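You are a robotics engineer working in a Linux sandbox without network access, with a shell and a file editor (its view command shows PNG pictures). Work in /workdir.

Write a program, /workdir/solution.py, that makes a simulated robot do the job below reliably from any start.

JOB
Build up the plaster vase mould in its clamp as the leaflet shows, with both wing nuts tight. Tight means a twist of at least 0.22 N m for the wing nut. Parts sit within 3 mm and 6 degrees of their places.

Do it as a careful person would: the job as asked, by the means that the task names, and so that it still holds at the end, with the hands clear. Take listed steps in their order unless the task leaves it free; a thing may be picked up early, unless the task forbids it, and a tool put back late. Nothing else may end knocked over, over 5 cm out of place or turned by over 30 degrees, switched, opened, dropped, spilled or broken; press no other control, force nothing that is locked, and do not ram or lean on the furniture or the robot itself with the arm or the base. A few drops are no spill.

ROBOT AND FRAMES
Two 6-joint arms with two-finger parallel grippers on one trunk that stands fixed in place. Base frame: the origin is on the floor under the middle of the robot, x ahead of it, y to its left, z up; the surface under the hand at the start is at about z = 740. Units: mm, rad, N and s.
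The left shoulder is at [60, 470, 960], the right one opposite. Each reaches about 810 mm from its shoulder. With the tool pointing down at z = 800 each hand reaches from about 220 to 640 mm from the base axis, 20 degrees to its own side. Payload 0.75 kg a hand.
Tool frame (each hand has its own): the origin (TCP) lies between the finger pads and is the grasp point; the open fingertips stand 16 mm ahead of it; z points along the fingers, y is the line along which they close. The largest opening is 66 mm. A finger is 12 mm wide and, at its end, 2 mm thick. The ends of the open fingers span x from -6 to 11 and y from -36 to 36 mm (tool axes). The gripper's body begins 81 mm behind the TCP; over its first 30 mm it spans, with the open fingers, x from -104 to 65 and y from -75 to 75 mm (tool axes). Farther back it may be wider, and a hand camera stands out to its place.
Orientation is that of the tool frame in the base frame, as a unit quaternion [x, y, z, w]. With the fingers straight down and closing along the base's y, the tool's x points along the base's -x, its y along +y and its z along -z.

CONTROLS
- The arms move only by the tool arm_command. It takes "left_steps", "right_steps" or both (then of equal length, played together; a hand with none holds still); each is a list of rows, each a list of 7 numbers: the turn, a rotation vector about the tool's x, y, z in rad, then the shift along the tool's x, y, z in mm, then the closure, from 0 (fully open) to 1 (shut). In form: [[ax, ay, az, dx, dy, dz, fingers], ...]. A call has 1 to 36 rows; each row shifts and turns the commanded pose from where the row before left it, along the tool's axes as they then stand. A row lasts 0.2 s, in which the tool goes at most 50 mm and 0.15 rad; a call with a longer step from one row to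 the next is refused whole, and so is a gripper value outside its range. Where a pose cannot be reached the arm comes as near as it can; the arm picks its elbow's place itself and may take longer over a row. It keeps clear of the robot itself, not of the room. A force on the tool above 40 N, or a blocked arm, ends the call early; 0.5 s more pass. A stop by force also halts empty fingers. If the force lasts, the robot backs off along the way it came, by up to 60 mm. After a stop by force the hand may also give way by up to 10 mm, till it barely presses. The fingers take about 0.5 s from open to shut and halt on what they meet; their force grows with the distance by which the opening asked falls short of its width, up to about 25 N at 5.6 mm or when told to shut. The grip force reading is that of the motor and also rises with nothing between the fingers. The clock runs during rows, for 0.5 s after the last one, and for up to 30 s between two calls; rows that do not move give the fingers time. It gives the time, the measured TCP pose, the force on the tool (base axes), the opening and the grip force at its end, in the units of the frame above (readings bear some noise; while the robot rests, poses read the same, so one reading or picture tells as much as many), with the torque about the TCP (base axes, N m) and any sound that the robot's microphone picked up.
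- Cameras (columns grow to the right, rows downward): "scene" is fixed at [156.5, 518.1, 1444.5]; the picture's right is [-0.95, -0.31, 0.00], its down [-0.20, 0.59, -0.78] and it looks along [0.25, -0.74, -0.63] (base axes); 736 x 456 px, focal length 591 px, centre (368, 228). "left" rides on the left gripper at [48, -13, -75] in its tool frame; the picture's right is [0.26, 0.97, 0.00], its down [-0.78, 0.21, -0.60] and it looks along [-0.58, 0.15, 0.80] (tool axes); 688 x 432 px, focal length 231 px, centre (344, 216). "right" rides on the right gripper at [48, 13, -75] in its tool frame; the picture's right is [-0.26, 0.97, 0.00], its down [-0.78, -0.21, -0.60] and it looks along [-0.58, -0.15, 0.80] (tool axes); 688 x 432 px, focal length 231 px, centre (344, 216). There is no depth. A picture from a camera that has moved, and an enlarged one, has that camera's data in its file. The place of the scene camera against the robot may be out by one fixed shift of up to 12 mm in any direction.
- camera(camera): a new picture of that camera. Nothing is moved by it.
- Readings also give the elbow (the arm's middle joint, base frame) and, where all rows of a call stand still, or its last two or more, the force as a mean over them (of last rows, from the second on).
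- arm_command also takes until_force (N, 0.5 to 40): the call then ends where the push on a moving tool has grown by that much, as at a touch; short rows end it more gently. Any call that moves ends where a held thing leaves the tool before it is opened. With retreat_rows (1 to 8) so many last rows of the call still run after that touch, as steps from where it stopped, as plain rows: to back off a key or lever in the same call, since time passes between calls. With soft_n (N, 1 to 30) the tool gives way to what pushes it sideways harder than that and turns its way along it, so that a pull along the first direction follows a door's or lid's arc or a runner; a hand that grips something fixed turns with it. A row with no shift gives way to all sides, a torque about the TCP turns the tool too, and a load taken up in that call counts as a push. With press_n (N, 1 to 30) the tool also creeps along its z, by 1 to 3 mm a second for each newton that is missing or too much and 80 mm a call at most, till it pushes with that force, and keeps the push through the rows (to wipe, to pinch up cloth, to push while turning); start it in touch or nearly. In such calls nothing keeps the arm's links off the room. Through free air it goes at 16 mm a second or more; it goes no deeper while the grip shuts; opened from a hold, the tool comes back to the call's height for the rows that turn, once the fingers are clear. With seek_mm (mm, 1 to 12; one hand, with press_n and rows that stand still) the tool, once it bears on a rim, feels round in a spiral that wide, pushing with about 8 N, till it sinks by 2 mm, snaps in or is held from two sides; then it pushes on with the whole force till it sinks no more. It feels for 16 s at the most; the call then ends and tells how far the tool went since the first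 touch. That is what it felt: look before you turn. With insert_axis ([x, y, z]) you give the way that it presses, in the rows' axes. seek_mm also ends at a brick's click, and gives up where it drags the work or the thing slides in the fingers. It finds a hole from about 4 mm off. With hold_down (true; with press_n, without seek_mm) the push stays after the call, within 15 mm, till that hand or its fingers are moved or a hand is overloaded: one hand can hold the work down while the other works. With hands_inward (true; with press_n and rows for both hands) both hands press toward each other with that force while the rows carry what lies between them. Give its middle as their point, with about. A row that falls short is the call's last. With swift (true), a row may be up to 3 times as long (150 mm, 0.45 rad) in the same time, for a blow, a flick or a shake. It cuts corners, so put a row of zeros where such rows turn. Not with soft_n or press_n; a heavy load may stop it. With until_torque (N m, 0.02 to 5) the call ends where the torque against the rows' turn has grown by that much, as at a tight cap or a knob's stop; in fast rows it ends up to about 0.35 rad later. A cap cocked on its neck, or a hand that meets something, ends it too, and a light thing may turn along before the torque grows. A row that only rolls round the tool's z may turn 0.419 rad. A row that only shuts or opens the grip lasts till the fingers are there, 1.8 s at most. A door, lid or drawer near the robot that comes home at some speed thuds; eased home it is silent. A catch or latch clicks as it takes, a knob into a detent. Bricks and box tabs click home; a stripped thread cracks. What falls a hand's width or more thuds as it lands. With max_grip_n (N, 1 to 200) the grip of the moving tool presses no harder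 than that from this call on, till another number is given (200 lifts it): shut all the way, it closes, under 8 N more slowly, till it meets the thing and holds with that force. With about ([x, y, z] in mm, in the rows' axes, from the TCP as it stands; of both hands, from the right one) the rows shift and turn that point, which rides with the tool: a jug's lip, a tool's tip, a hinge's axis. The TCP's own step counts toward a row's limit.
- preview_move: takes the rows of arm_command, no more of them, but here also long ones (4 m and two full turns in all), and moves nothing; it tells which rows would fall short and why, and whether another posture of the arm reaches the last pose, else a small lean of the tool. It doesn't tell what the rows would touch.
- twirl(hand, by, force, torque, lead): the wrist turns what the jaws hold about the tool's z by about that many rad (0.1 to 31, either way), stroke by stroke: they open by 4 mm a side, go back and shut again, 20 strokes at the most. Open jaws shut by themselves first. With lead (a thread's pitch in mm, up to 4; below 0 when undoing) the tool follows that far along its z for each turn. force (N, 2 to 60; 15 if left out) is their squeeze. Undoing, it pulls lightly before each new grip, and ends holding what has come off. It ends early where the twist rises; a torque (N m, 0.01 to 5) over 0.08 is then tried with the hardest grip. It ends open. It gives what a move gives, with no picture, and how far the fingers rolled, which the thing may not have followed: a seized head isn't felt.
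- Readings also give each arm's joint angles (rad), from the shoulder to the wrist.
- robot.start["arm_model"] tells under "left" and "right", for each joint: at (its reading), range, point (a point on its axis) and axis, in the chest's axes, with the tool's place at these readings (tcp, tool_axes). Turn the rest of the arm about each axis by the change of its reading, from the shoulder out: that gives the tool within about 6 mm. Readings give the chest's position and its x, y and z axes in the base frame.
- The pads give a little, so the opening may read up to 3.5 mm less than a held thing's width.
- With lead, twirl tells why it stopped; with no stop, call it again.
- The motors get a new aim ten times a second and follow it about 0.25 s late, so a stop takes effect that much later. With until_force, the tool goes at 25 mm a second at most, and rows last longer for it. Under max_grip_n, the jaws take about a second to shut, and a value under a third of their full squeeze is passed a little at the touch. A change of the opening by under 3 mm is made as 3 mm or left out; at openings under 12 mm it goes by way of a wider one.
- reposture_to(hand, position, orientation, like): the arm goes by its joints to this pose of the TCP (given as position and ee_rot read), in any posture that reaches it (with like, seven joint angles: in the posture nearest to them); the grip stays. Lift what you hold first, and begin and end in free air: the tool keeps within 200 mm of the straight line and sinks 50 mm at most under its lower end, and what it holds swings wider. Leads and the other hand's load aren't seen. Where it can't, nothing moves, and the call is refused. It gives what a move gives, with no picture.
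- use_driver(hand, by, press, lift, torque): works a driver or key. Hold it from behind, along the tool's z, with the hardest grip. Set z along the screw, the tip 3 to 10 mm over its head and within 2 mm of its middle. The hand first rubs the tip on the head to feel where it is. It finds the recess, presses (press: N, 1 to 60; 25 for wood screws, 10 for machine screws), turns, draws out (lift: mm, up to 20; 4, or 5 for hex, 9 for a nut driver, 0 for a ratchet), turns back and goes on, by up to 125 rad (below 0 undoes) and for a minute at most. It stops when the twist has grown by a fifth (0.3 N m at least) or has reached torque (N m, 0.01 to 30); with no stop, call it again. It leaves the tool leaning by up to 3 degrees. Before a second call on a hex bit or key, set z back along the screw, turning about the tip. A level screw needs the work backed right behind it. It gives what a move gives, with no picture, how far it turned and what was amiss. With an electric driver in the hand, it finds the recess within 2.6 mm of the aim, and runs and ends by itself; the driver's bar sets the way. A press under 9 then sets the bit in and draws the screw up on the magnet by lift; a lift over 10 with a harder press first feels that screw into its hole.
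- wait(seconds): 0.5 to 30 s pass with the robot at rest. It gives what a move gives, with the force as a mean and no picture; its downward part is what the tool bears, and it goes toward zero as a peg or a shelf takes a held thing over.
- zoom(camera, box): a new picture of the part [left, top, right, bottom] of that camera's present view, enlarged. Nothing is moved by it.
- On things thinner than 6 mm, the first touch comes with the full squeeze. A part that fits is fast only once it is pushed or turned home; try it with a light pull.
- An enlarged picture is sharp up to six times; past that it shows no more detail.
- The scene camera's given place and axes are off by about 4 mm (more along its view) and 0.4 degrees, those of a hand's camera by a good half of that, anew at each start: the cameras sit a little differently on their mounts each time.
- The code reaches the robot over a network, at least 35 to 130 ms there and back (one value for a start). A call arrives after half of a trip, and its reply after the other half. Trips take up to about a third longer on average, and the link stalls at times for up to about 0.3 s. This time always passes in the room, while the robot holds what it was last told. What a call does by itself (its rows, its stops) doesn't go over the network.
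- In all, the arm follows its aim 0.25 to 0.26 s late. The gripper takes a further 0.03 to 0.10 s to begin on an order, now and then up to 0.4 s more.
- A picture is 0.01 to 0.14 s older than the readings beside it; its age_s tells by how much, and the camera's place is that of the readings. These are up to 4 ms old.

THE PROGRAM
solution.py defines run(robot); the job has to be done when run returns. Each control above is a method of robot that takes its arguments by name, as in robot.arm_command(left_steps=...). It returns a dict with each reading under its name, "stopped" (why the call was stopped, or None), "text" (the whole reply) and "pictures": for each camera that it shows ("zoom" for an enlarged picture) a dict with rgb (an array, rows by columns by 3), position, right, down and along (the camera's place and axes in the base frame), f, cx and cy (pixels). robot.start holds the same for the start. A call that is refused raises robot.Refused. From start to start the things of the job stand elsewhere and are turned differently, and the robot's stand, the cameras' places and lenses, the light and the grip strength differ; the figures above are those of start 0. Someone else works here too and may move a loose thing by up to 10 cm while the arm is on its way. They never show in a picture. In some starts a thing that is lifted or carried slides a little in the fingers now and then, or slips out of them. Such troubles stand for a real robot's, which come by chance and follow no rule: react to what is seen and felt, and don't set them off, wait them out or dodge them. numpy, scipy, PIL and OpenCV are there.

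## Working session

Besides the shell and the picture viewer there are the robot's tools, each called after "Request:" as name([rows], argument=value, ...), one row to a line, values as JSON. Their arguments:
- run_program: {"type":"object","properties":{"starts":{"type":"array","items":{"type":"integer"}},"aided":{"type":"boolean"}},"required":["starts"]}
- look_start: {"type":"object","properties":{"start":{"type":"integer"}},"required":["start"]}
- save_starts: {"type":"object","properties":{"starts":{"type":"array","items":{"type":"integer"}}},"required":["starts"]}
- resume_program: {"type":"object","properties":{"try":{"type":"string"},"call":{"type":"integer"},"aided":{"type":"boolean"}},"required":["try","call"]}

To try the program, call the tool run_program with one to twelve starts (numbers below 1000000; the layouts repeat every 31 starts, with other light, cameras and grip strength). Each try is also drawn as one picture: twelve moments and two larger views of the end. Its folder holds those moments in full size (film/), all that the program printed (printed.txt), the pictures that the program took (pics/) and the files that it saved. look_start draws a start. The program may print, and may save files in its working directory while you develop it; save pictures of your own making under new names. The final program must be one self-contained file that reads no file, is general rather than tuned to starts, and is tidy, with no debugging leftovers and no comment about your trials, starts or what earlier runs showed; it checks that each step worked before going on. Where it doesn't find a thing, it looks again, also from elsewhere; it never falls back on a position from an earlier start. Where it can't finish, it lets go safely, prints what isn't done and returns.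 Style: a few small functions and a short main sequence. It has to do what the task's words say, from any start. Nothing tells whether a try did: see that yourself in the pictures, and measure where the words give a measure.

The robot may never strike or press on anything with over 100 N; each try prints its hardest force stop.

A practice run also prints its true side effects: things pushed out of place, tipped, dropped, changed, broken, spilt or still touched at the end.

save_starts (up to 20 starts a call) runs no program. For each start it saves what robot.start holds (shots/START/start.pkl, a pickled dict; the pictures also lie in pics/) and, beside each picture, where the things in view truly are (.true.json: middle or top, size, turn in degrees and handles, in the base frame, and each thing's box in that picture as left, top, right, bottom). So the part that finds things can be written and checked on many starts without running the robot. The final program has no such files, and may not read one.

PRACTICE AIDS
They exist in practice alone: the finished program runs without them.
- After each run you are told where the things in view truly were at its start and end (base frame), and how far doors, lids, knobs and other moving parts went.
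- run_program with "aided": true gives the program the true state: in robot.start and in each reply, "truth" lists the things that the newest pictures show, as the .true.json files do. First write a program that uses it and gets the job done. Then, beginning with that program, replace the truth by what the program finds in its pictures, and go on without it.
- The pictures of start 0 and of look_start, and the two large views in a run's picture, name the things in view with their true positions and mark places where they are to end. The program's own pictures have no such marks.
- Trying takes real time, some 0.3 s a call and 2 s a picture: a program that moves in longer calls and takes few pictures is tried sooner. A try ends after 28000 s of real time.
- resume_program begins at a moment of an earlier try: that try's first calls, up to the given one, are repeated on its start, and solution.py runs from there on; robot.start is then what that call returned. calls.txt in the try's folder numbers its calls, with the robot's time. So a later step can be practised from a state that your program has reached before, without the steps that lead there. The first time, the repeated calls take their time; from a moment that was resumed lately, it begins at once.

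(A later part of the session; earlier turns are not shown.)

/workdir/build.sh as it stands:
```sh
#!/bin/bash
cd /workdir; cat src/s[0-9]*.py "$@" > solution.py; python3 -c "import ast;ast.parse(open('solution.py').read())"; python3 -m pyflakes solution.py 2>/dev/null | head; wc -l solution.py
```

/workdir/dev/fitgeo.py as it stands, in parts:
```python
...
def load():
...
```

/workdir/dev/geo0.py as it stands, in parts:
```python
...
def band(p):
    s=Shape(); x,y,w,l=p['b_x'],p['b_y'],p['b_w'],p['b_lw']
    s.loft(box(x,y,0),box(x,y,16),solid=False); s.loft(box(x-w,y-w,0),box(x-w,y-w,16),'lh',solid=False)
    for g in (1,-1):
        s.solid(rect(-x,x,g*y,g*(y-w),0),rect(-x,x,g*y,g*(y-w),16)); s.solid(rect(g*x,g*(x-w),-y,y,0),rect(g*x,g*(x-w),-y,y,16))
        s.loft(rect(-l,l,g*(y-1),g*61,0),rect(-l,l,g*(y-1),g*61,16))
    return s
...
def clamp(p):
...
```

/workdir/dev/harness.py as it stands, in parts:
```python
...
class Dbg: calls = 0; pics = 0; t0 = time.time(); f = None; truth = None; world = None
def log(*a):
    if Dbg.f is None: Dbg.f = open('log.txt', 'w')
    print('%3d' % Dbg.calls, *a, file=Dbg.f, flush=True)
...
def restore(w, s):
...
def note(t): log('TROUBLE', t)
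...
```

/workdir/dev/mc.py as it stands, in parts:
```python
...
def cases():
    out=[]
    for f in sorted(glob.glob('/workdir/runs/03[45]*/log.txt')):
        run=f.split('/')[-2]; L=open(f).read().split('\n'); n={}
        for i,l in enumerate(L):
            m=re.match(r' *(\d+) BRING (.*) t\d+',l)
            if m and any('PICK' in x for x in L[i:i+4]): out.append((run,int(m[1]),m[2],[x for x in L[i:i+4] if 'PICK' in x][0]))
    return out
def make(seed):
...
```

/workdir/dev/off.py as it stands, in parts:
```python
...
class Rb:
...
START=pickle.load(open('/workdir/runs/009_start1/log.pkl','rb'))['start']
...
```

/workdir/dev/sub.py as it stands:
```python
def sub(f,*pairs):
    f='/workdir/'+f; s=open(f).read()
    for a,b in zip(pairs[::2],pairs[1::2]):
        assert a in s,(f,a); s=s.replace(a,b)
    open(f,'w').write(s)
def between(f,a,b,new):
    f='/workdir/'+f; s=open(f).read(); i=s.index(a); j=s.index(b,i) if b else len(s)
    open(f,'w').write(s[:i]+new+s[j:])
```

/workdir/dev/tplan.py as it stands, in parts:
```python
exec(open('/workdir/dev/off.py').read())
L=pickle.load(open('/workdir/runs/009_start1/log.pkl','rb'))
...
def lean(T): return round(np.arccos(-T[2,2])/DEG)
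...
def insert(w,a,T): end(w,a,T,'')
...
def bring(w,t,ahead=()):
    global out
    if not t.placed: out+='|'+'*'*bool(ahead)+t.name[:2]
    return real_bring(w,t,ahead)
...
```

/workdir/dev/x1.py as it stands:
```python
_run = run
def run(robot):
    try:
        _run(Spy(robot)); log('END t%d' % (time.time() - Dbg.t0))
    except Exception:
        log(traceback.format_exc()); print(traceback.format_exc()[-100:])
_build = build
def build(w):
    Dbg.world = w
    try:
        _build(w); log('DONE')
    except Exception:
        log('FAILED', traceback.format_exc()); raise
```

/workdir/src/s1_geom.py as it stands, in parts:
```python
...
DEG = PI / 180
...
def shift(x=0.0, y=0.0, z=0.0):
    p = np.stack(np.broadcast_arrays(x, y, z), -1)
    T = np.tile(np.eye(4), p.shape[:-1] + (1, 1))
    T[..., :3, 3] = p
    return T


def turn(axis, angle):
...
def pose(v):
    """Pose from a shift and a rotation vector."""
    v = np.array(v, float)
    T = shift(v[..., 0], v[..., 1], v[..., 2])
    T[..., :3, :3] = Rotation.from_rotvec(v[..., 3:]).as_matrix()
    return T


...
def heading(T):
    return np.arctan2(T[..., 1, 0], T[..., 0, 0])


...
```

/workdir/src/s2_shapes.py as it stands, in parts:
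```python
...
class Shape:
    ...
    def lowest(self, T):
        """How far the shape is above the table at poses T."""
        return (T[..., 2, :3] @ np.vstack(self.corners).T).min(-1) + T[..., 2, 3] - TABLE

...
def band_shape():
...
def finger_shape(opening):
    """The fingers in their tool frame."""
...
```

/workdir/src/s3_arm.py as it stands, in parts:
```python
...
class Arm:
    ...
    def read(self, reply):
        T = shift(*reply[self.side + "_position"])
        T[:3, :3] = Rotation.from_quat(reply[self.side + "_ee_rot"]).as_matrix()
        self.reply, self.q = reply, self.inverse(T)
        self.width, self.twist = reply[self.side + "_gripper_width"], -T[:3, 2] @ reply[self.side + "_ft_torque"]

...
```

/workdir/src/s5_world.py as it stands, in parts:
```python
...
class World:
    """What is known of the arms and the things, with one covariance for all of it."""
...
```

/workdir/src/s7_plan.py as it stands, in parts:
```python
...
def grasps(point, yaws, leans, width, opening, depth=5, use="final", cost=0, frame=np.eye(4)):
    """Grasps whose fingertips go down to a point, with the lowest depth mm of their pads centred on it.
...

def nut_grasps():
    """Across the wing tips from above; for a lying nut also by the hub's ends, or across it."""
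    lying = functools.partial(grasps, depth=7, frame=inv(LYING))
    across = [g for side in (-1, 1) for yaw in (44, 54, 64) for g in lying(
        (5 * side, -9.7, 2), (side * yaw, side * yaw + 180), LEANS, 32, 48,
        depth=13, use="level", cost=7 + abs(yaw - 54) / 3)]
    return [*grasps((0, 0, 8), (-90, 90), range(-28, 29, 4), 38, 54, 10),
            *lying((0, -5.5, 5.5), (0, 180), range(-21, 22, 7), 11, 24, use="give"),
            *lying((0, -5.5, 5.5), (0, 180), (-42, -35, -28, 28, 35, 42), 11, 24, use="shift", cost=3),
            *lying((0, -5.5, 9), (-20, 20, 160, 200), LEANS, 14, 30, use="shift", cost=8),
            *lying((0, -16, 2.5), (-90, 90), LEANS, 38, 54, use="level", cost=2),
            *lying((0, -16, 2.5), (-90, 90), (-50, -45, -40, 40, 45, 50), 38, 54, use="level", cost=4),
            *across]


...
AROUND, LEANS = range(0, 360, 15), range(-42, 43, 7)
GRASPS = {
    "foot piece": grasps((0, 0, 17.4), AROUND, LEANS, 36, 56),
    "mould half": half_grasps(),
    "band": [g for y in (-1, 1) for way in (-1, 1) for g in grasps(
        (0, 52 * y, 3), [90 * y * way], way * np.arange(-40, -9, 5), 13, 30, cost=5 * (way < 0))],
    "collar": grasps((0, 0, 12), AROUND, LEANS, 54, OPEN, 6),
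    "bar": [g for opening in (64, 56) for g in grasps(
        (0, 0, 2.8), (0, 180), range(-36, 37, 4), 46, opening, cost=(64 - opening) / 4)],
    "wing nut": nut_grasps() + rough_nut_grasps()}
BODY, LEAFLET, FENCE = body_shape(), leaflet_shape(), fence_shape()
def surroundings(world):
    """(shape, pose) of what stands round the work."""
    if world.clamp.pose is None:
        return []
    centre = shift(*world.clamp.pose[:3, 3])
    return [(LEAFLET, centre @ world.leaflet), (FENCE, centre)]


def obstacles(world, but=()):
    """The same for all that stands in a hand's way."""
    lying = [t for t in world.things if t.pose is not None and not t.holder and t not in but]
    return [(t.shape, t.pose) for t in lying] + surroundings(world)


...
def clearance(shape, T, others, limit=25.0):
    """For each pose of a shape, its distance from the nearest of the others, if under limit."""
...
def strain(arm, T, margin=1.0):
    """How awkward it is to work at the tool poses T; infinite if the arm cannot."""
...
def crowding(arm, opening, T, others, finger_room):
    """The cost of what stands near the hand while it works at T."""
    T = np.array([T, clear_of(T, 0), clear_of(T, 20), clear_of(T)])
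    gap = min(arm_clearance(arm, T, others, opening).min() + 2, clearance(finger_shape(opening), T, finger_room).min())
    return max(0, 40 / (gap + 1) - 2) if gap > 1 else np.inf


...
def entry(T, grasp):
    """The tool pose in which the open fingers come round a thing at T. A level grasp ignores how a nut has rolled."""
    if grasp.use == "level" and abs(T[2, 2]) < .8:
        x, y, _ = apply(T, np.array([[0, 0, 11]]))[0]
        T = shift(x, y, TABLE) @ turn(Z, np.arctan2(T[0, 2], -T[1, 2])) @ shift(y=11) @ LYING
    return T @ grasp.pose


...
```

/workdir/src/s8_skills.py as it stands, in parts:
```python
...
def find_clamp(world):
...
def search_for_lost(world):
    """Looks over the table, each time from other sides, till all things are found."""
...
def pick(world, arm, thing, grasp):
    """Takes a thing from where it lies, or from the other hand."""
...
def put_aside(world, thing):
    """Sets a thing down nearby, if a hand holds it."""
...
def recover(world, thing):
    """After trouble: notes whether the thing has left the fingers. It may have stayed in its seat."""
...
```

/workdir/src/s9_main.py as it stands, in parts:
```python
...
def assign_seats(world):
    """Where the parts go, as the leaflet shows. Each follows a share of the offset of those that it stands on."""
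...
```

```bash
cd /workdir && export OMP_NUM_THREADS=1 OPENBLAS_NUM_THREADS=1 && cat > /tmp/e.py <<'EOF'
import sys; sys.path.insert(0,'/workdir/dev')
from sub import *
sub('src/s7_plan.py','''    "band": [g for y in (-1, 1) for way in (-1, 1) for g in grasps(
        (0, 52 * y, 3), [90 * y * way], way * np.arange(-40, -9, 5), 13, 30, cost=5 * (way < 0))],
''','''    "band": band_grasps(),
''','''def nut_grasps():''','''def band_grasps():
    """Across a lug, leaning away from the mould. To shift it, also leaning the other way, or from
    the lug's end to the inside of the wall."""
    found = []
    for y, way in itertools.product((-1, 1), repeat=2):
        found += grasps((0, 52 * y, 3), [90 * y * way], way * np.arange(-40, -9, 5), 13, 30, cost=5 * (way < 0))
        found += grasps((0, 55 * y, 5), [90 * y * way], way * np.arange(-4, 29, 8), 13, 30, use="shift", cost=5)
        found += grasps((0, 49.5 * y, 4), [90 - 90 * way], LEANS, 22, 38, 10, "shift", 6)
    return found


def nut_grasps():''')
EOF
python3 /tmp/e.py; cat > /tmp/t2.py <<'EOF'
import sys; sys.argv=['x']
exec(open('/workdir/dev/tplan.py').read().split("if __name__")[0])
B=band_shape()
for g in band_grasps()[7:25]:
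    print(g.pose[:3,3].round(0), lean(g.pose), g.width, round(clearance(finger_shape(g.opening),g.pose[None],[(B,np.eye(4))])[0],1), round(clearance(finger_shape(g.width+1),g.pose[None],[(B,np.eye(4))])[0],1))
for run,call in (('039_start23',191),('039_start25',272),('039_start30',208)):
    w=World(Rb(START)); restore(w,pickle.load(open(f'/workdir/runs/{run}/state{call:03d}.pkl','rb')))
    out=''
    try:
        for t in w.band,w.collar,w.bar,*w.nuts: bring(w,t)
    except Trouble as e: out+=' FAIL '+str(e)
    print(run,out)
EOF
python3 /tmp/t2.py
```

```text
[  0. -53.  22.] 4 13 4.9 0.4
[  0. -51.  22.] 4 13 3.5 0.4
[  0. -50.  21.] 12 13 2.5 0.4
[  0. -48.  21.] 20 13 1.2 0.4
[  0. -47.  20.] 28 13 0.2 0.2
[ -4. -50.  17.] 42 22 7.5 0.4
[ -5. -50.  18.] 35 22 7.4 0.4
[ -5. -50.  19.] 28 22 7.3 0.4
[ -5. -50.  20.] 21 22 7.3 0.4
[ -4. -50.  20.] 14 22 7.3 0.4
[ -3. -50.  20.] 7 22 7.4 0.4
[ -2. -50.  20.] 0 22 7.5 0.4
[ -2. -50.  21.] 7 22 7.4 0.4
[ -1. -50.  22.] 14 22 7.3 0.4
[ -0. -50.  22.] 21 22 7.2 0.4
[  1. -50.  22.] 28 22 7.2 0.4
[  2. -50.  22.] 35 22 7.3 0.4
[  2. -50.  21.] 42 22 7.4 0.4
039_start23 |ba r12o/12T r10/10|co r14/14|ba r4/4|wi r35h/35L l0h/45A r37/8|wi r14h/47A l33/12T r12/12
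039_start25 |ba r12o/12T r10/10|co r28/28|ba r4/4|wi l3h/45A r34/12|wi l17h/45A r37/8
039_start30 |ba r7o/7T r10/10|co r28/28|ba r16/16|wi r42/48T r4/4|wi r9h/45A l33/12T l28/28
```

```bash
cd /workdir && export OMP_NUM_THREADS=1 OPENBLAS_NUM_THREADS=1 && sed -i 's/way \* np.arange(-4, 29, 8)/way * np.arange(-4, 21, 8)/' src/s7_plan.py && sed -i "s#runs/03\[45\]\*#runs/03[459]*#" dev/mc.py && (timeout 560 python3 dev/mc.py 1000 1400 > /tmp/mcA.txt 2>&1 &) ; (timeout 560 python3 dev/mc.py 2000 2400 > /tmp/mcB.txt 2>&1 &) ; cat dev/sum.sh; for d in runs/039*; do echo $d; grep "TROUBLE\|STOPPED\|TEXT" $d/log.txt | cut -c1-110 | sort -k2 | awk '{c=$1; $1=""; a[$0]=a[$0]" "c} END{for(k in a) print "   ",k,":",a[k]}'; done
```

```text
#!/bin/bash
# one line per run: parts with their calls, troubles
for d in "$@"; do echo "== $d"; awk '/ BRING | SCREW /{printf "%s %s%s ", $1, ($2=="SCREW"?"SCREW":$3), ""} / sits .*False/{printf "\n   %s\n", $0} /TROUBLE|STOPPED|TEXT|DONE|FAILED|^Trouble|Error/{if ($0 !~ /twist|torque/) printf "\n   %s\n", substr($0,1,130)}' /workdir/runs/$d/log.txt | grep -v '^ *$' | uniq; echo; done
runs/039_start20
     STOPPED arm_command stopped in row 8 (right hand): the torque grew by the amount asked; the commanded pose :  664
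     STOPPED arm_command stopped in row 15 (right hand): the torque grew by the amount asked; the commanded pos :  442
     STOPPED arm_command stopped in row 7 (left hand): the torque grew by the amount asked; the commanded pose :  644
     TROUBLE the wing nut is not where it was :  451 456
     STOPPED arm_command stopped in row 30 (left hand): the torque grew by the amount asked; the commanded pose :  627
runs/039_start21
     STOPPED arm_command stopped in row 8 (right hand): the torque grew by the amount asked; the commanded pose :  809
     TROUBLE the wing nut is not where it was :  788
     TROUBLE the mould half is not where it was :  195
     STOPPED arm_command stopped in row 24 (right hand): the torque grew by the amount asked; the commanded pos :  753
     STOPPED arm_command stopped in row 10 (right hand): the torque grew by the amount asked; the commanded pos :  555
     STOPPED arm_command stopped in row 9 (right hand): the torque grew by the amount asked; the commanded pose :  795
runs/039_start22
     STOPPED arm_command stopped in row 9 (left hand): the torque grew by the amount asked; the commanded pose :  701
     TROUBLE the left arm does not reach :  144 144
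     STOPPED arm_command stopped in row 28 (right hand): the torque grew by the amount asked; the commanded pos :  516
     STOPPED arm_command stopped in row 7 (right hand): the torque grew by the amount asked; the commanded pose :  722
runs/039_start23
     TROUBLE found no way to move the band :  191
     TROUBLE the fingers missed the mould half :  112
runs/039_start24
     STOPPED arm_command stopped in row 3 (left hand): the held thing left the tool; the commanded pose is now :  737
     STOPPED arm_command stopped in row 8 (right hand): the torque grew by the amount asked; the commanded pose :  751
     STOPPED arm_command stopped in row 7 (left hand): the torque grew by the amount asked; the commanded pose :  728
     STOPPED arm_command stopped in row 3 (right hand): the held thing left the tool; the commanded pose is now :  546
     STOPPED arm_command stopped in row 11 (right hand): the torque grew by the amount asked; the commanded pos :  543
     TROUBLE the band has slid in the fingers :  251
     STOPPED arm_command stopped in row 29 (left hand): the torque grew by the amount asked; the commanded pose :  710
runs/039_start25
     TROUBLE found no way to move the band :  272
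runs/039_start26
     STOPPED arm_command stopped in row 3 (left hand): the held thing left the tool; the commanded pose is now :  697
     STOPPED arm_command stopped in row 12 (left hand): the held thing left the tool; the commanded pose is now :  256
     STOPPED arm_command stopped in row 8 (right hand): the torque grew by the amount asked; the commanded pose :  710
     STOPPED arm_command stopped in row 11 (right hand): the torque grew by the amount asked; the commanded pos :  521
     TROUBLE the left arm was stopped: stopped in row 12 (left hand): the held thing left the tool; the command :  258
     TROUBLE the right arm was stopped: stopped in row 7 (right hand): the held thing left the tool; the comman :  195
     TROUBLE the mould half has slid in the fingers :  102
     STOPPED arm_command stopped in row 7 (right hand): the held thing left the tool; the commanded pose is now :  193
     STOPPED arm_command stopped in row 21 (left hand): the torque grew by the amount asked; the commanded pose :  691
runs/039_start27
     STOPPED arm_command stopped in row 8 (right hand): the torque grew by the amount asked; the commanded pose :  694
     STOPPED arm_command stopped in row 30 (left hand): the torque grew by the amount asked; the commanded pose :  632
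     TROUBLE the mould half is not where it was :  129
     STOPPED arm_command stopped in row 8 (left hand): the torque grew by the amount asked; the commanded pose :  649
     STOPPED arm_command stopped in row 6 (left hand): the torque grew by the amount asked; the commanded pose :  676
     STOPPED arm_command stopped in row 12 (right hand): the torque grew by the amount asked; the commanded pos :  451
runs/039_start28
     STOPPED arm_command stopped in row 3 (left hand): the held thing left the tool; the commanded pose is now :  668
     STOPPED arm_command stopped in row 8 (right hand): the torque grew by the amount asked; the commanded pose :  681
     STOPPED arm_command stopped in row 8 (left hand): the torque grew by the amount asked; the commanded pose :  661
     STOPPED arm_command stopped in row 10 (right hand): the torque grew by the amount asked; the commanded pos :  482
runs/039_start29
     TROUBLE the fingers did not get between the wings :  699
     STOPPED arm_command stopped in row 8 (right hand): the torque grew by the amount asked; the commanded pose :  706 721
     STOPPED arm_command stopped in row 30 (right hand): the torque grew by the amount asked; the commanded pos :  660
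     STOPPED arm_command stopped in row 3 (right hand): the held thing left the tool; the commanded pose is now :  665
     STOPPED arm_command stopped in row 11 (right hand): the torque grew by the amount asked; the commanded pos :  452
     STOPPED arm_command stopped in row 9 (right hand): the torque grew by the amount asked; the commanded pose :  673
runs/039_start30
     TROUBLE found no way to move the band :  208
```

```bash
cd /workdir && awk '$1>=186 && $1<=215' runs/039_start26/log.txt | cut -c1-170; echo ......; awk '$1>=250 && $1<=285' runs/039_start26/log.txt | cut -c1-170; echo; awk '$1>=138 && $1<=148' runs/039_start22/log.txt | cut -c1-170
```

```text
186   travel [-0.8 -2.5 -0.9 -0.5  0.2  0.3]
187 look r ba86 wi95 cl97 dtool [-0.1 -0.2  0.1  0.4  0.2  0.2] 
188   move  miss [-1.3 -1.  -0.1 -0.  -0.  -0. ] F [0.9 1.6 1.9]
189 look r ba91 wi95 cl85 dtool [-0.2 -0.2 -0.2 -0.  -0.1  0. ] 
190   move  miss [ 0.4 -0.6 -0.4 -0.1  0.2  0.1] F [2.3 0.4 2.9]
190   trim True [ 0.4 -0.6 -0.4 -0.1  0.2  0.1]
191   move  miss [ 1.8 -0.6  0.7 -0.1 -0.3 -0.4] F [-0.6 -0.4  1.9]
192   grip 0 -> 12.8 32.9N [ 388.4 -238.   758.5]
193 STOPPED arm_command stopped in row 7 (right hand): the held thing left the tool; the commanded pose is now the measured one
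194   grip 66 -> 65.8 0.1N [ 388.2 -238.8  789. ]
195   move  miss [-2.9  4.8 -2.   0.2  0.5  0.5] F [ 2.1  2.1 -3.2]
195 TROUBLE the right arm was stopped: stopped in row 7 (right hand): the held thing left the tool; the commanded pose is now the measured one
195 SURVEY  t810
196   travel [-0.   1.7  4.1  0.7  0.   0.2]
197 look r mo84 mo86 wi94 ba99 cl96 co92 dtool [ 0.3  0.5 -0.1 -0.1 -0.2 -0.2] 
198   travel [ 0.2 -1.  -5.  -0.7  0.4  0.3]
199 look r wi93 wi93 ba96 cl91 dtool [-0.2 -0.   0.5  0.1 -0.  -0.1] 
200   travel [ 0.7  1.6  5.5  0.5 -0.6  0. ]
201 look r mo98 cl93 dtool [-0.1 -0.3 -0.2 -0.1  0.   0.1] 
202   travel [-0.1 -0.4 -2.2 -0.3  0.1  0.2]
203 look r wi93 wi92 mo81 mo90 cl96 ba100 dtool [ 0.   0.7 -0.6  0.   0.  -0. ] 
204   travel [ 1.   2.3 -5.1 -0.7  1.  -0.2]
206   travel [-0.2  0.7 13.5 -1.2 -1.1 -0.1]
207 look l mo85 mo77 ba100 cl97 wi92 wi87 dtool [-0.1 -0.5 -0.3 -0.1 -0.2  0.1] 
208   travel [ 1.4  0.5  0.2 -0.1 -0.6  0.2]
209 look l co93 ba95 wi90 cl98 wi91 dtool [-0.   0.3  0.2  0.   0.1 -0. ] 
210   travel [-0.5  0.7  4.6 -0.5 -0.4 -0.1]
211 look l mo99 cl94 dtool [-0.2  0.7  0.1 -0.2 -0.  -0. ] 
212   travel [-0.3 -0.4  1.2 -0.  -0.2 -0.1]
213 look l co84 mo90 mo79 cl97 ba98 dtool [-0.7 -0.4 -0.4 -0.  -0.1 -0.1] 
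213   search band 0.65 
213   locate band True [-209.6  107.4   -0.1    0.    -0.     0.2]
213   find_leaflet [146. -55.   0.   0.   0.   0.]
213   plan right goal final w13 lean 10 t871
213 PICK right band w13 lean 10 tw final at [-209.6  107.4   -0.1    0.    -0.     0.2] t871
214   travel [ 1.8 -1.  -2.6  0.4  1.   0.1]
215   travel [ 4.  -2.3  6.9  0.2 -0.5 -0.5]
......
250 look l co95 dtool [0.  0.1 0.1 0.1 0.  0. ] 
251   move  miss [ 0.9  0.9  0.2 -0.  -0.2  0.2] F [ 0.7 -1.1  3.7]
251   trim True [ 0.9  0.9  0.2 -0.  -0.2  0.2]
252   move  miss [ 1.   0.9  0.6 -0.  -0.   0.2] F [ 0.2 -1.3  3.1]
253   grip 0 -> 52.5 32.9N [314.1 236.7 769.1]
254   move  miss [-0.3 -0.9  0.1 -0.1 -0.  -0.6] F [-0.5  1.4 -6.4]
255 look l co96 dtool [ 0.  -0.  -0.1 -0.   0.  -0. ] dheld[-0.5 -0.2 -0.1  0.1  0.5  0.3]
255   check_hold 0.6 [ 269.   126.4   29.4    1.2    0.3 -155. ]
255   pick in hand vs plan [-0.8  1.1  0.5  0.2  0.5  0.5]
255   plan left goal final w54 lean 20 t1010
255 INSERT  t1010
255 CARRY  t1010
256 STOPPED arm_command stopped in row 12 (left hand): the held thing left the tool; the commanded pose is now the measured one
257   grip 66 -> 66.1 0.0N [345.9 191.7 828.8]
258   move  miss [-2.1 -1.1 -7.7  0.7  1.2 -0.1] F [ 0.5 -0.4 -5. ]
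258 TROUBLE the left arm was stopped: stopped in row 12 (left hand): the held thing left the tool; the commanded pose is now the measured one
258 SURVEY  t1023
260   travel [ 2.2 -4.6 -4.7  0.8  1.6 -0.7]
262   travel [-1.4 -1.7  9.4  1.2 -0.2 -0.1]
263 look r ba99 mo71 mo86 wi97 ba98 cl94 dtool [ 0.1  0.   0.2  0.   0.  -0. ] 
264   travel [ 1.8  0.3 -0.8 -0.4  0.1  0. ]
265 look r wi92 wi94 ba95 cl92 dtool [-0.2  0.   0.6  0.1 -0.  -0. ] 
266   travel [-0.5  0.3  5.4  0.3 -0.7  0.1]
267 look r ba98 mo100 cl92 dtool [ 0.3 -0.3 -0.  -0.1  0.1  0.1] 
268   travel [-0.7 -1.1 -1.5 -0.3  0.1  0.2]
269 look r wi98 ba98 wi96 mo85 mo92 cl97 ba99 dtool [-0.3  0.7 -1.   0.1  0.   0. ] 
270   travel [ 0.3  2.3 -2.  -0.4  1.3 -0.1]
272   travel [ 2.9  2.4  6.4 -0.8  0.3  0. ]
273 look l ba98 mo92 mo81 ba100 wi92 cl97 wi88 dtool [-0.1 -0.2 -0.8 -0.1 -0.   0. ] 
274   travel [ 1.1  0.8 -2.3  0.1  0.2  0.1]
275 look l ba97 wi90 cl98 wi87 dtool [-0.2  0.2  0.4  0.   0.2  0. ] 
276   travel [-0.7  1.2  3.4 -0.2 -0.4  0.1]
277 look l ba100 mo98 cl94 dtool [-0.1  0.5  0.2 -0.1  0.  -0.1] 
278   travel [ 0.3 -1.   0.9  0.1 -0.1 -0.3]
279 look l ba96 mo89 mo83 cl97 ba100 dtool [-0.5 -0.8 -0.6 -0.1 -0.1  0. ] 
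279   search collar 0.63 
279   locate collar True [ 232.1  103.6    0.     0.    -0.  -175.1]
279   find_leaflet [148. -55.   0.   0.   0.   0.]
279   plan left goal final w54 lean 21 t1101
279 PICK left collar w54 lean 20 tw final at [ 232.1  103.6    0.     0.    -0.  -175.1] t1101
280   travel [-1.5  2.5 -0.8  0.4 -0.   0. ]
281 look l co100 cl82 dtool [ 0.4  0.1  0.4 -0.1 -0.  -0.1] 
282   move  miss [-0.   0.1 -1.6 -0.   0.   0.6] F [ 0.9 -1.4  2.5]
283 look l co98 cl86 dtool [-0.1 -0.2  0.3 -0.1 -0.  -0. ] 
284   move  miss [ 0.7 -0.8  1.3  0.  -0.2 -0.2] F [-1.   1.8  2.3]
284   trim True [ 0.7 -0.8  1.3  0.  -0.2 -0.2]
285   move  miss [-0.3  2.1 -0.8  0.1  0.2  0.1] F [ 1.3 -0.5  2.9]

138   move  miss [-1.   0.9 -2.4  0.3  0.5  0.1] F [ 1.2 -1.4  3.3]
139 look l mo96 wi69 co94 fo79 cl96 ba100 dtool [-0.1  0.4 -0.2 -0.1 -0.   0. ] 
140   move  miss [ 0.1 -0.5  0.5 -0.3 -0.2 -0.1] F [-0.1 -0.1  2.7]
140   trim True [ 0.1 -0.5  0.5 -0.3 -0.2 -0.1]
141   move  miss [-0.4  1.  -1.2 -0.1  0.1  0. ] F [ 1.5 -1.   2.5]
142   grip 0 -> 36.7 33.1N [476.7 271.9 817.9]
143   move  miss [ 3.5 -2.3  7.8 -0.4 -0.8 -0.2] F [-0.7  0.8 -7.7]
144 look l mo97 co95 cl97 ba100 dtool [-0.   0.1  0.3 -0.1 -0.   0. ] dheld[ 0.2 -0.4  0.   0.2 -0.3 -0.5]
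144   check_hold 1.1 [223.9   6.6  21.7   1.1  -0.6 -31.7]
144   pick in hand vs plan [ 0.7  0.5 -1.2  0.2 -0.2 -0.5]
144   plan left goal wide w37 lean 23 t631
144 INSERT  t631
144 CARRY  t631
144 TROUBLE the left arm does not reach
144   plan left goal wide w37 lean 23 t632
144 INSERT  t632
144 CARRY  t632
144 TROUBLE the left arm does not reach
144   plan left table wide w37 lean 23 t634
144 SET_DOWN  t634
144 CARRY  t634
146 look l mo96 co92 fo86 cl96 ba100 dtool [ 0.1 -0.  -0.1 -0.  -0.   0.1] dheld[-0.1 -0.1 -0.  -0.1  0.1 -0. ]
146   check_hold 0.2 [223.6   2.8  28.4   0.2   0.1 -30.9]
147   move  miss [-2.   0.9 -3.4  0.4  0.5  0. ] F [ 1.8 -0.9  0.8]
148   trim True [ 1.5  0.9  0.8 -0.2 -0.1  0.4]
```

```bash
cd /workdir && sed -n '90,188p' src/s3_arm.py; awk '$1>=440 && $1<=470' runs/039_start20/log.txt | cut -c1-170
```

```text
    def send(self, aims, **options):
        """Plays joint aims as rows. Returns why it was stopped, or None."""
        rows = [row for aim in aims for row in self.rows(aim)]
        for i in range(0, len(rows), 36):
            self.read(self.robot.arm_command(**{self.side + "_steps": rows[i:i + 36]}, **options))
            if self.reply["stopped"]:
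                self.aim = self.q.copy()
                return self.reply["stopped"]
        return None

    def lag(self):
        """How far the joints rest from their aim, beyond their friction."""
        return self.aim - self.q - self.PLAY * self.way

    def settle(self, share):
        """Learns the sag in free air. Too large a lag means that the robot has changed the aim itself."""
        self.sag = self.sag + share * (self.lag() - self.sag)
        if (abs(self.lag() - self.SAG) > [.02, .045, .03, .025, .025, .025]).any():
            self.aim, self.sag = self.aim - self.lag() + self.SAG, self.SAG

    def follow(self, path, touching=False, **options):
        """Drives the joints along a path, aiming past it by their friction and sag."""
        aims = []
        for step, q in zip(np.diff([self.q, *path], axis=0), path):
            self.way = np.clip(self.way + step / .002, -1, 1)
            aims.append(q + self.sag + self.PLAY * self.way)
        stopped = self.send([*aims, aims[-1]], **options)
        if stopped and not options:
            raise Trouble(f"the {self.side} arm was stopped: {stopped}")
        if not stopped and not touching:
            self.settle(.6)
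        return stopped

    def move(self, *poses, step=8.0, **options):
        """Goes straight from pose to pose."""
        poses = [self.tool(), *poses]
        path, possible = self.joints(np.concatenate([line(A, B, step) for A, B in zip(poses, poses[1:])]))
        if abs(np.diff([self.q, *path], axis=0)).max() > 1 or not np.isfinite(path).all():
            raise Trouble(f"the {self.side} arm cannot go straight there")
        return self.follow(np.clip(path, self.low - [.03, .03, .03, .03, .1, .03], self.high + .03), **options)

    def offset(self, T, point, q=None):
        """The shift of a point of the tool, and the turn, that would bring the tool to T."""
        now = self.tool(q)
        return np.concatenate([(apply(T, point[None]) - apply(now, point[None]))[..., 0, :],
                               vector(T @ inv(now))[..., 3:]], -1)

    def trim(self, T, point, within, tries=8):
        """Corrects the pose until each part of its offset lies within the given bounds.
        The joints move by jerks, so the finer ones do most of it."""
        jerk = np.array([.003, .006, .013, .006, .009, .005])
        for _ in range(tries):
            miss = self.offset(T, point) / within
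            if abs(miss).max() < 1 or abs(self.lag() - self.sag).max() > .035:
                break
            J = (miss - self.offset(T, point, self.q + 1e-4 * np.eye(6)) / within).T / 1e-4
            choices = []
            for used in itertools.product((0, 1), repeat=6):
                K = J * used
                step = np.linalg.solve(K.T @ K + 200 * np.eye(6), K.T @ miss)
                left = ((miss - K @ step) ** 2).sum() + ((K * jerk) ** 2).sum() / 12 + 200 * step @ step
                choices.append((left, used, step))
            step = min(choices[1:])[2]
            step *= min(1, .04 / abs(step).max())
            way = np.where(abs(step) > 1e-6, np.sign(step), self.way)
            aim = self.aim + step + self.PLAY * (way - self.way)
            self.way = way
            if self.send([aim, aim]):
                raise Trouble(f"the {self.side} arm was stopped: {self.reply['stopped']}")
        return abs(self.offset(T, point) / within).max() < 1

    def raised(self, q, up):
        """Joints q with the hand raised by the shoulder alone, which moves it without sideways jerks."""
        return q - np.multiply.outer(up, np.eye(6)[1]) / norm((self.forward(q) - self.base)[:2, 3])

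    def sink(self, depth):
        """Lowers the hand by the shoulder alone, till it has gone that deep or bears lightly on something."""
        floor = self.tool()[2, 3] - depth
        self.follow(self.raised(self.q, -np.linspace(0, depth, int(abs(depth) / 2) + 2)[1:]), touching=True)
        for _ in range(2):
            if self.tool()[2, 3] > floor + 1.5:
                self.send(self.raised(self.aim, [-1.5, -3, -3]))

    def roll(self, by, **options):
        """Turns the last joint alone, slowly. Returns why it was stopped, or None."""
        turns = np.linspace(0, by, int(abs(by) / .13) + 2)[1:]
        self.way[5] = np.sign(by)
        return self.send(self.aim + np.outer([*turns, by], np.eye(6)[5]), **options)

    def grip(self, opening, force=200):
        self.closure = float(np.clip(1 - opening / OPEN, 0, 1))
        self.send([self.aim] * 3, max_grip_n=force)


def camera_pose(picture):
    T = shift(*picture["position"])
    T[:3, :3] = Rotation.from_matrix(np.transpose([picture[k] for k in ("right", "down", "along")])).as_matrix()
    return T

440 look r wi93 ba95 ba80 mo100 cl79 dtool [ 0.1 -0.  -0.1  0.  -0.1  0. ] 
440   fork_pose [ -82.4    0.6  154.7   -0.8   -0.7 -168.3]
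441   move touch miss [ 0.3  0.1 -1.4 -0.2  0.1 -0. ] F [1.4 0.7 3.7]
441   trim True [ 0.2  0.1 -1.4 -0.2  0.1 -0. ]
442 STOPPED arm_command stopped in row 15 (right hand): the torque grew by the amount asked; the commanded pose is now the measured one
442   roll 3.74 -> 0.95 aim 0.95 twist 0.02 F [0.9 0.1 0.4]
443   roll 0.04 -> 0.98 aim 0.99 twist 0.13 F [3.2 3.2 3.2]
444   roll 0.04 -> 1.01 aim 1.03 twist 0.24 F [-2.1 -1.9 -0.9]
445   roll 0.04 -> 1.05 aim 1.07 twist 0.30 F [-2.4 -1.7 -0.7]
446   roll -0.33 -> 0.75 aim 0.75 twist -0.04 F [2.8 1.7 0.8]
448   move  miss [ 2.1 -0.9  0.6  0.1  0.2 -0.5] F [ 0.2 -0.3 -3.6]
449 look r wi93 ba100 ba100 mo89 cl83 dtool [ 0.9 -0.2 -0.  -0.1  0.2  0. ] 
449 SAVED 449
449 BRING wing nut t1493
449   plan right air give w11 lean 45 t1495
449 PICK right wing nut w11 lean 20 tw give at [161.8 156.6   8.2  19.2 117.2 117.4] t1495
450   travel [ 2.2  0.2 -0.9  0.   0.5 -0.2]
451 look r wi!0 cl91 dtool [-0.2 -0.5 -0.3  0.   0.1 -0. ] 
451   search wing nut 0.21 
451   search wing nut 0.46 {'fallen': True}
451   locate wing nut True [283.6  50.8  25.8  69.5 124.2  97.2]
451 TROUBLE the wing nut is not where it was
451   plan left table shift w11 lean 42 t1523
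451 PICK left wing nut w11 lean 28 tw shift at [283.3  50.9  25.8  67.5 124.   98.3] t1523
453   travel [ 1.5  0.8 -4.  -1.6  1.2 -0.3]
455   travel [ 3.2 -0.3  7.5 -0.5 -1.1 -0.1]
456 look l wi!14 dtool [ 0.1 -0.  -0.2 -0.2 -0.1 -0.1] 
456   search wing nut 0.36 
456   search wing nut 0.40 {'fallen': True}
456   locate wing nut True [393.7 -46.4   8.5  88.6  43.2  71.6]
456 TROUBLE the wing nut is not where it was
456 SURVEY  t1558
458   travel [ 1.9 -2.5 -0.5  0.1  0.5 -0.4]
460   travel [-2.3  0.6 13.3  1.3 -0.6  0. ]
461 look r wi93 ba100 ba97 mo83 cl82 dtool [ 0.8 -0.2  0.2  0.  -0.  -0. ] 
462   travel [-0.5  2.   0.1 -0.3 -0.3  0.3]
463 look r ba96 cl95 dtool [-0.   0.6  0.4 -0.  -0.1  0. ] 
464   travel [-0.3 -0.4  5.2  0.8 -0.6 -0.1]
465 look r wi92 ba98 ba92 cl87 dtool [ 0.6 -0.4 -0.5  0.   0.3 -0.1] 
466   travel [ 0.4 -0.1 -1.  -0.1  0.1 -0. ]
467 look r wi90 ba93 ba95 cl91 dtool [-0.2  0.1 -0.2  0.3 -0.1  0. ] 
468   travel [ 3.1  0.7 -3.1 -0.5  1.   0.2]
470   travel [-1.4  0.9  8.7 -0.9 -0.4 -0. ]
```

```bash
sleep 420; cd /workdir; cat /tmp/mcA.txt /tmp/mcB.txt | wc -l; cat /tmp/mcA.txt /tmp/mcB.txt | awk '{print $4}' | sort | uniq -c; grep -h "FAIL\|Error" /tmp/mcA.txt /tmp/mcB.txt
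```

```text
128
     10 band
     12 bar
     20 collar
     14 foot
     26 mould
     46 wing
```

```bash
cd /workdir && export OMP_NUM_THREADS=1 OPENBLAS_NUM_THREADS=1 && sleep 60; cat /tmp/mcA.txt /tmp/mcB.txt | wc -l; grep -h "FAIL\|Error" /tmp/mcA.txt /tmp/mcB.txt; cat > dev/mc2.py <<'EOF'
# quick: can any grasp get at a moved thing at its own stage?
import sys; args2=sys.argv[1:]; sys.argv=['x','0','0']
exec(open('/workdir/dev/mc.py').read().split("if __name__")[0])
def graspable(w,t,others):
    G=sorted(GRASPS[t.name],key=lambda g:g.cost); T=np.array([entry(t.pose,g) for g in G])
    for k,s in np.argwhere(np.transpose([strain(a,T) for a in w.arms])<np.inf):
        g=G[k]; f=finger_shape(g.opening)
        if f.lowest(T[k])>.3 and crowding(w.arms[s],g.opening,T[k],others,others)<np.inf and (g.cost<4 or clearance(f,T[k][None],[(t.shape,t.pose)])[0]>-1): return g.cost
for name in args2[1:]:
    name=name.replace('_',' ')
    CASES=[c for c in cases() if c[2]==name]; n=bad=0; t0=time.time()
    for seed in range(int(args2[0])):
        m=make(seed)
        if not m: continue
        run,c,w,t=m; n+=1
        if graspable(w,t,obstacles(w,[t])) is None:
            fixed=[(u.shape,u.pose) for u in w.things if u is w.clamp or u.placed]+surroundings(w)
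            r=graspable(w,t,fixed); bad+=r is None
            print('  ',name,seed,run,c,w.clamp.pose[:2,3].round(),(t.pose[:2,3]-w.clamp.pose[:2,3]).round(),round(heading(t.pose)/DEG),'HARD' if r is None else 'loose blocks',flush=True)
    print(name,n,bad,round(time.time()-t0),flush=True)
EOF
(timeout 500 python3 dev/mc2.py 300 band bar foot_piece > /tmp/m2a.txt 2>&1 &); timeout 500 python3 dev/mc2.py 300 collar mould_half > /tmp/m2b.txt 2>&1; cat /tmp/m2a.txt /tmp/m2b.txt
```

```text
159
Traceback (most recent call last):
  File "/workdir/dev/mc2.py", line 3, in <module>
    exec(open('/workdir/dev/mc.py').read().split("if __name__")[0])
    ~~~~^^^^^^^^^^^^^^^^^^^^^^^^^^^^^^^^^^^^^^^^^^^^^^^^^^^^^^^^^^^
  File "<string>", line 2
    exec(open('/workdir/dev/tplan.py').read().split("
                                                    ^
SyntaxError: unterminated string literal (detected at line 2)
Traceback (most recent call last):
  File "/workdir/dev/mc2.py", line 3, in <module>
    exec(open('/workdir/dev/mc.py').read().split("if __name__")[0])
    ~~~~^^^^^^^^^^^^^^^^^^^^^^^^^^^^^^^^^^^^^^^^^^^^^^^^^^^^^^^^^^^
  File "<string>", line 2
    exec(open('/workdir/dev/tplan.py').read().split("
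                                                    ^
SyntaxError: unterminated string literal (detected at line 2)
```

```bash
cd /workdir && export OMP_NUM_THREADS=1 OPENBLAS_NUM_THREADS=1 && sed -i 's/.split("if __name__")\[0\])$/.rsplit("if __name__",1)[0])/' dev/mc2.py && (timeout 400 python3 dev/mc2.py 300 band bar foot_piece > /tmp/m2a.txt 2>&1 &); timeout 400 python3 dev/mc2.py 300 collar mould_half > /tmp/m2b.txt 2>&1; sleep 20; cat /tmp/m2a.txt /tmp/m2b.txt
```

```text
band 300 0 55
   bar 32 039_start26 314 [443. -29.] [-209.  -94.] -92 HARD
   bar 44 035_start78 309 [438.  69.] [-205.   81.] 93 HARD
   bar 55 039_start28 261 [439. -33.] [-101.   14.] -87 HARD
   bar 58 035_start69 60 [482.  83.] [-157.   -7.] 85 loose blocks
   bar 88 035_start69 60 [482.  83.] [-154.  -17.] 78 loose blocks
   bar 117 034_start40 284 [437.  16.] [-208.    9.] -91 HARD
   bar 149 034_start46 247 [491.  19.] [-110.  -13.] -85 HARD
   bar 160 034_start34 307 [486. -86.] [-150.   70.] -78 loose blocks
   bar 186 034_start32 311 [489. -82.] [-98. -34.] 89 HARD
   bar 194 039_start28 261 [439. -33.] [-97.  19.] -92 HARD
   bar 201 034_start46 247 [491.  19.] [-103.   -8.] -90 HARD
   bar 233 034_start36 258 [437. -31.] [-97. 113.] -108 HARD
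   bar 249 035_start80 269 [ 437. -129.] [-206.  107.] 91 HARD
   bar 251 034_start36 258 [437. -31.] [-111.   19.] -98 HARD
   collar 79 034_start36 21 [437. -29.] [197. 196.] -143 loose blocks
   collar 89 039_start24 21 [443. -26.] [115.  49.] -140 loose blocks
collar 300 0 68
   mould half 126 034_start48 69 [ 541. -131.] [141. 239.] -83 HARD
mould half 300 1 48
```

```bash
cd /workdir && export OMP_NUM_THREADS=1 OPENBLAS_NUM_THREADS=1 && cat /tmp/m2a.txt | tail -4; cat > /tmp/e.py <<'EOF'
import sys; sys.path.insert(0,'/workdir/dev')
from sub import *
sub('src/s7_plan.py','''    "bar": [g for opening in (64, 56) for g in grasps(
        (0, 0, 2.8), (0, 180), range(-36, 37, 4), 46, opening, cost=(64 - opening) / 4)],
''','''    "bar": bar_grasps(),
''','''def nut_grasps():''','''def bar_grasps():
    """Across its middle; to shift it, also tilted or nearer to an end."""
    found = [g for opening in (64, 56)
             for g in grasps((0, 0, 2.8), (0, 180), range(-36, 37, 4), 46, opening, cost=(64 - opening) / 4)]
    for x, tilt in itertools.product((0, -25, 25, -50, 50), (0, -8, 8)):
        frame, cost = shift(x, 0, 2.8 + .4 * abs(tilt)) @ turn(X, tilt * DEG), 4 + abs(x) / 4 + abs(tilt)
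        found += grasps((0, 0, 0), (0, 180), LEANS, 46, 56, 5, "shift", cost, frame)
    return found


def nut_grasps():''')
EOF
python3 /tmp/e.py; (timeout 400 python3 dev/mc2.py 300 foot_piece > /tmp/m2a.txt 2>&1 &); timeout 400 python3 dev/mc2.py 300 bar > /tmp/m2b.txt 2>&1; cat /tmp/m2a.txt /tmp/m2b.txt
```

```text
   bar 233 034_start36 258 [437. -31.] [-97. 113.] -108 HARD
   bar 249 035_start80 269 [ 437. -129.] [-206.  107.] 91 HARD
   bar 251 034_start36 258 [437. -31.] [-111.   19.] -98 HARD
bar 300 11 86
foot piece 263 0 98
foot piece 263 0 103
bar 300 0 116
```

```bash
cd /workdir && export OMP_NUM_THREADS=1 OPENBLAS_NUM_THREADS=1 && cat > dev/x9.py <<'EOF'
def build(w):
    Dbg.world = w
    find_clamp(w); search_for_lost(w); assign_seats(w)
    rnd = np.random.default_rng(int(w.band.pose[0, 3])); res = []
    for name, cost in (('band', 6), ('bar', 10), ('band', 5), ('bar', 16), ('band', 6), ('bar', 12), ('band', 5), ('bar', 24), ('band', 6), ('bar', 18)):
        search_for_lost(w)
        t = getattr(w, name); others = obstacles(w, [t])
        G = [g for g in GRASPS[t.name] if int(g.cost) == cost and g.use == 'shift']; G = [G[i] for i in rnd.permutation(len(G))]
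        def good(a, g):
            T = entry(t.pose, g); f = finger_shape(g.opening)
            return strain(a, T[None])[0] < 8 and f.lowest(T) > .3 and clearance(f, T[None], [(t.shape, t.pose)])[0] > -1 and crowding(a, g.opening, T, others, others) < 10
        o = next(((a, g) for g in G for a in w.arms if good(a, g)), None)
        if o is None: res.append((name, cost, 'none')); continue
        try:
            pick(w, o[0], t, o[1]); wd = o[0].width; put_aside(w, t); res.append((name, cost, 'ok %.0f' % wd))
        except Trouble as e:
            recover(w, t); res.append((name, cost, str(e)[:30])); note(e)
            put_aside(w, t)
        log('RESULT', res[-1])
    print(res)
EOF
./build.sh dev/harness.py dev/x9.py dev/x1.py; cat > /tmp/t3.py <<'EOF'
import sys; sys.argv=['x','0','0']
exec(open('/workdir/dev/mc.py').read().rsplit("if __name__",1)[0])
CASES=[c for c in cases() if c[2]=='bar']
for seed in (32, 44, 55, 58, 117, 149, 160, 186, 194, 201, 233, 249, 251):
    run,c,w,t=make(seed); out=''; t0=time.time()
    try: bring(w,t)
    except Trouble as e: out+=' FAIL '+str(e)
    print(seed,out,round(time.time()-t0),flush=True)
EOF
(python3 /tmp/t3.py > /tmp/t3.txt 2>&1 &)
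```

```text
2143 solution.py
```

Request:
run_program(starts=[23,30], aided=true)

```text
start 23: the program ran to its end; ended at 577 s after 213 calls; force stops 0; side effects: none; picture: runs/040_start23/film.png
truly, at the start (base frame, mm): plaster foot piece middle [490.0, -312.0, 754.0], turned -85.0 degrees; plaster mould half middle [527.0, 97.0, 780.0], turned -128.0 degrees; plaster mould half middle [537.0, -152.0, 780.0], turned -111.0 degrees; mould band middle [309.0, -308.0, 748.0], turned 118.0 degrees; plaster pouring collar middle [317.0, 94.0, 754.0], turned 137.0 degrees; clamp bar middle [252.0, -102.0, 747.0], turned -86.0 degrees; wing nut middle [324.0, -71.0, 748.0], turned 34.0 degrees; wing nut middle [351.0, -192.0, 748.0], turned -42.0 degrees; firing rod middle [355.0, 210.0, 763.0], turned 0.0 degrees; drilled post middle [495.0, 250.0, 838.0], turned -90.0 degrees; firing rod middle [355.0, 250.0, 763.0], turned 0.0 degrees; rod rest middle [400.0, 250.0, 753.0], turned -90.0 degrees; firing rod middle [355.0, 290.0, 763.0], turned 0.0 degrees; mould leaflet middle [695.0, -191.0, 873.0], turned -89.0 degrees
truly, at the end (base frame, mm): plaster foot piece middle [490.0, -312.0, 754.0], turned -85.0 degrees; plaster mould half middle [527.0, 97.0, 780.0], turned -128.0 degrees; plaster mould half middle [537.0, -152.0, 780.0], turned -111.0 degrees; mould band middle [329.0, -327.0, 748.0], turned 90.0 degrees; plaster pouring collar middle [317.0, 94.0, 754.0], turned 137.0 degrees; clamp bar middle [328.0, 17.0, 747.0], turned -150.0 degrees; wing nut middle [324.0, -71.0, 748.0], turned 34.0 degrees; wing nut middle [351.0, -192.0, 748.0], turned -42.0 degrees; firing rod middle [355.0, 290.0, 763.0], turned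 0.0 degrees; firing rod middle [355.0, 250.0, 763.0], turned 0.0 degrees; square foot middle [420.0, 410.0, 759.0], turned -90.0 degrees; firing rod middle [355.0, 210.0, 763.0], turned 0.0 degrees; drilled post middle [495.0, 250.0, 838.0], turned -90.0 degrees; rod rest middle [400.0, 250.0, 753.0], turned -90.0 degrees
[('band', 6, 'ok 22'), ('bar', 10, 'ok 45'), ('band', 5, 'ok 13'), ('bar', 16, 'ok 45'), ('band', 6, 'ok 22'), ('bar', 12, 'ok 46'), ('band', 5, 'ok 13'), ('bar', 24, 'ok 46'), ('band', 6, 'ok 22'), ('bar', 18, 'ok 46')]
The mould is built up in its clamp and both wing nuts are tight.

start 30: the program ran to its end; ended at 570 s after 210 calls; force stops 1, the hardest at 40 N; side effects: none; picture: runs/040_start30/film.png
truly, at the start (base frame, mm): plaster foot piece middle [607.0, -265.0, 754.0], turned -91.0 degrees; plaster mould half middle [588.0, 123.0, 780.0], turned 17.0 degrees; plaster mould half middle [474.0, 140.0, 780.0], turned 119.0 degrees; mould band middle [494.0, -282.0, 748.0], turned -12.0 degrees; plaster pouring collar middle [317.0, 143.0, 754.0], turned 17.0 degrees; clamp bar middle [321.0, -99.0, 747.0], turned -96.0 degrees; wing nut middle [604.0, -140.0, 748.0], turned 93.0 degrees; wing nut middle [388.0, -180.0, 748.0], turned -68.0 degrees; firing rod middle [405.0, 261.0, 763.0], turned 0.0 degrees; firing rod middle [405.0, 301.0, 763.0], turned 0.0 degrees; drilled post middle [545.0, 300.0, 838.0], turned -90.0 degrees; firing rod middle [405.0, 341.0, 763.0], turned 0.0 degrees; rod rest middle [450.0, 300.0, 753.0], turned -90.0 degrees; square foot middle [470.0, 460.0, 759.0], turned -90.0 degrees
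truly, at the end (base frame, mm): plaster foot piece middle [607.0, -265.0, 754.0], turned -91.0 degrees; plaster mould half middle [588.0, 123.0, 780.0], turned 17.0 degrees; plaster mould half middle [474.0, 140.0, 780.0], turned 119.0 degrees; mould band middle [429.0, -277.0, 748.0], turned -31.0 degrees; plaster pouring collar middle [317.0, 143.0, 754.0], turned 17.0 degrees; clamp bar middle [293.0, -191.0, 747.0], turned 89.0 degrees; wing nut middle [604.0, -140.0, 748.0], turned 93.0 degrees; wing nut middle [388.0, -180.0, 748.0], turned -68.0 degrees; firing rod middle [405.0, 341.0, 763.0], turned 0.0 degrees; firing rod middle [405.0, 261.0, 763.0], turned 0.0 degrees; square foot middle [470.0, 460.0, 759.0], turned -90.0 degrees; drilled post middle [545.0, 300.0, 838.0], turned -90.0 degrees; rod rest middle [450.0, 300.0, 753.0], turned -90.0 degrees
[('band', 6, 'ok 22'), ('bar', 10, 'the bar is not where it was'), ('band', 5, 'ok 13'), ('bar', 16, 'ok 45'), ('band', 6, 'ok 22'), ('bar', 12, 'ok 46'), ('band', 5, 'ok 13'), ('bar', 24, 'the right arm was stopped: sto'), ('band', 6, 'ok 22'), ('bar', 18, 'ok 46')]
The mould is built up in its clamp and both wing nuts are tight.
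```

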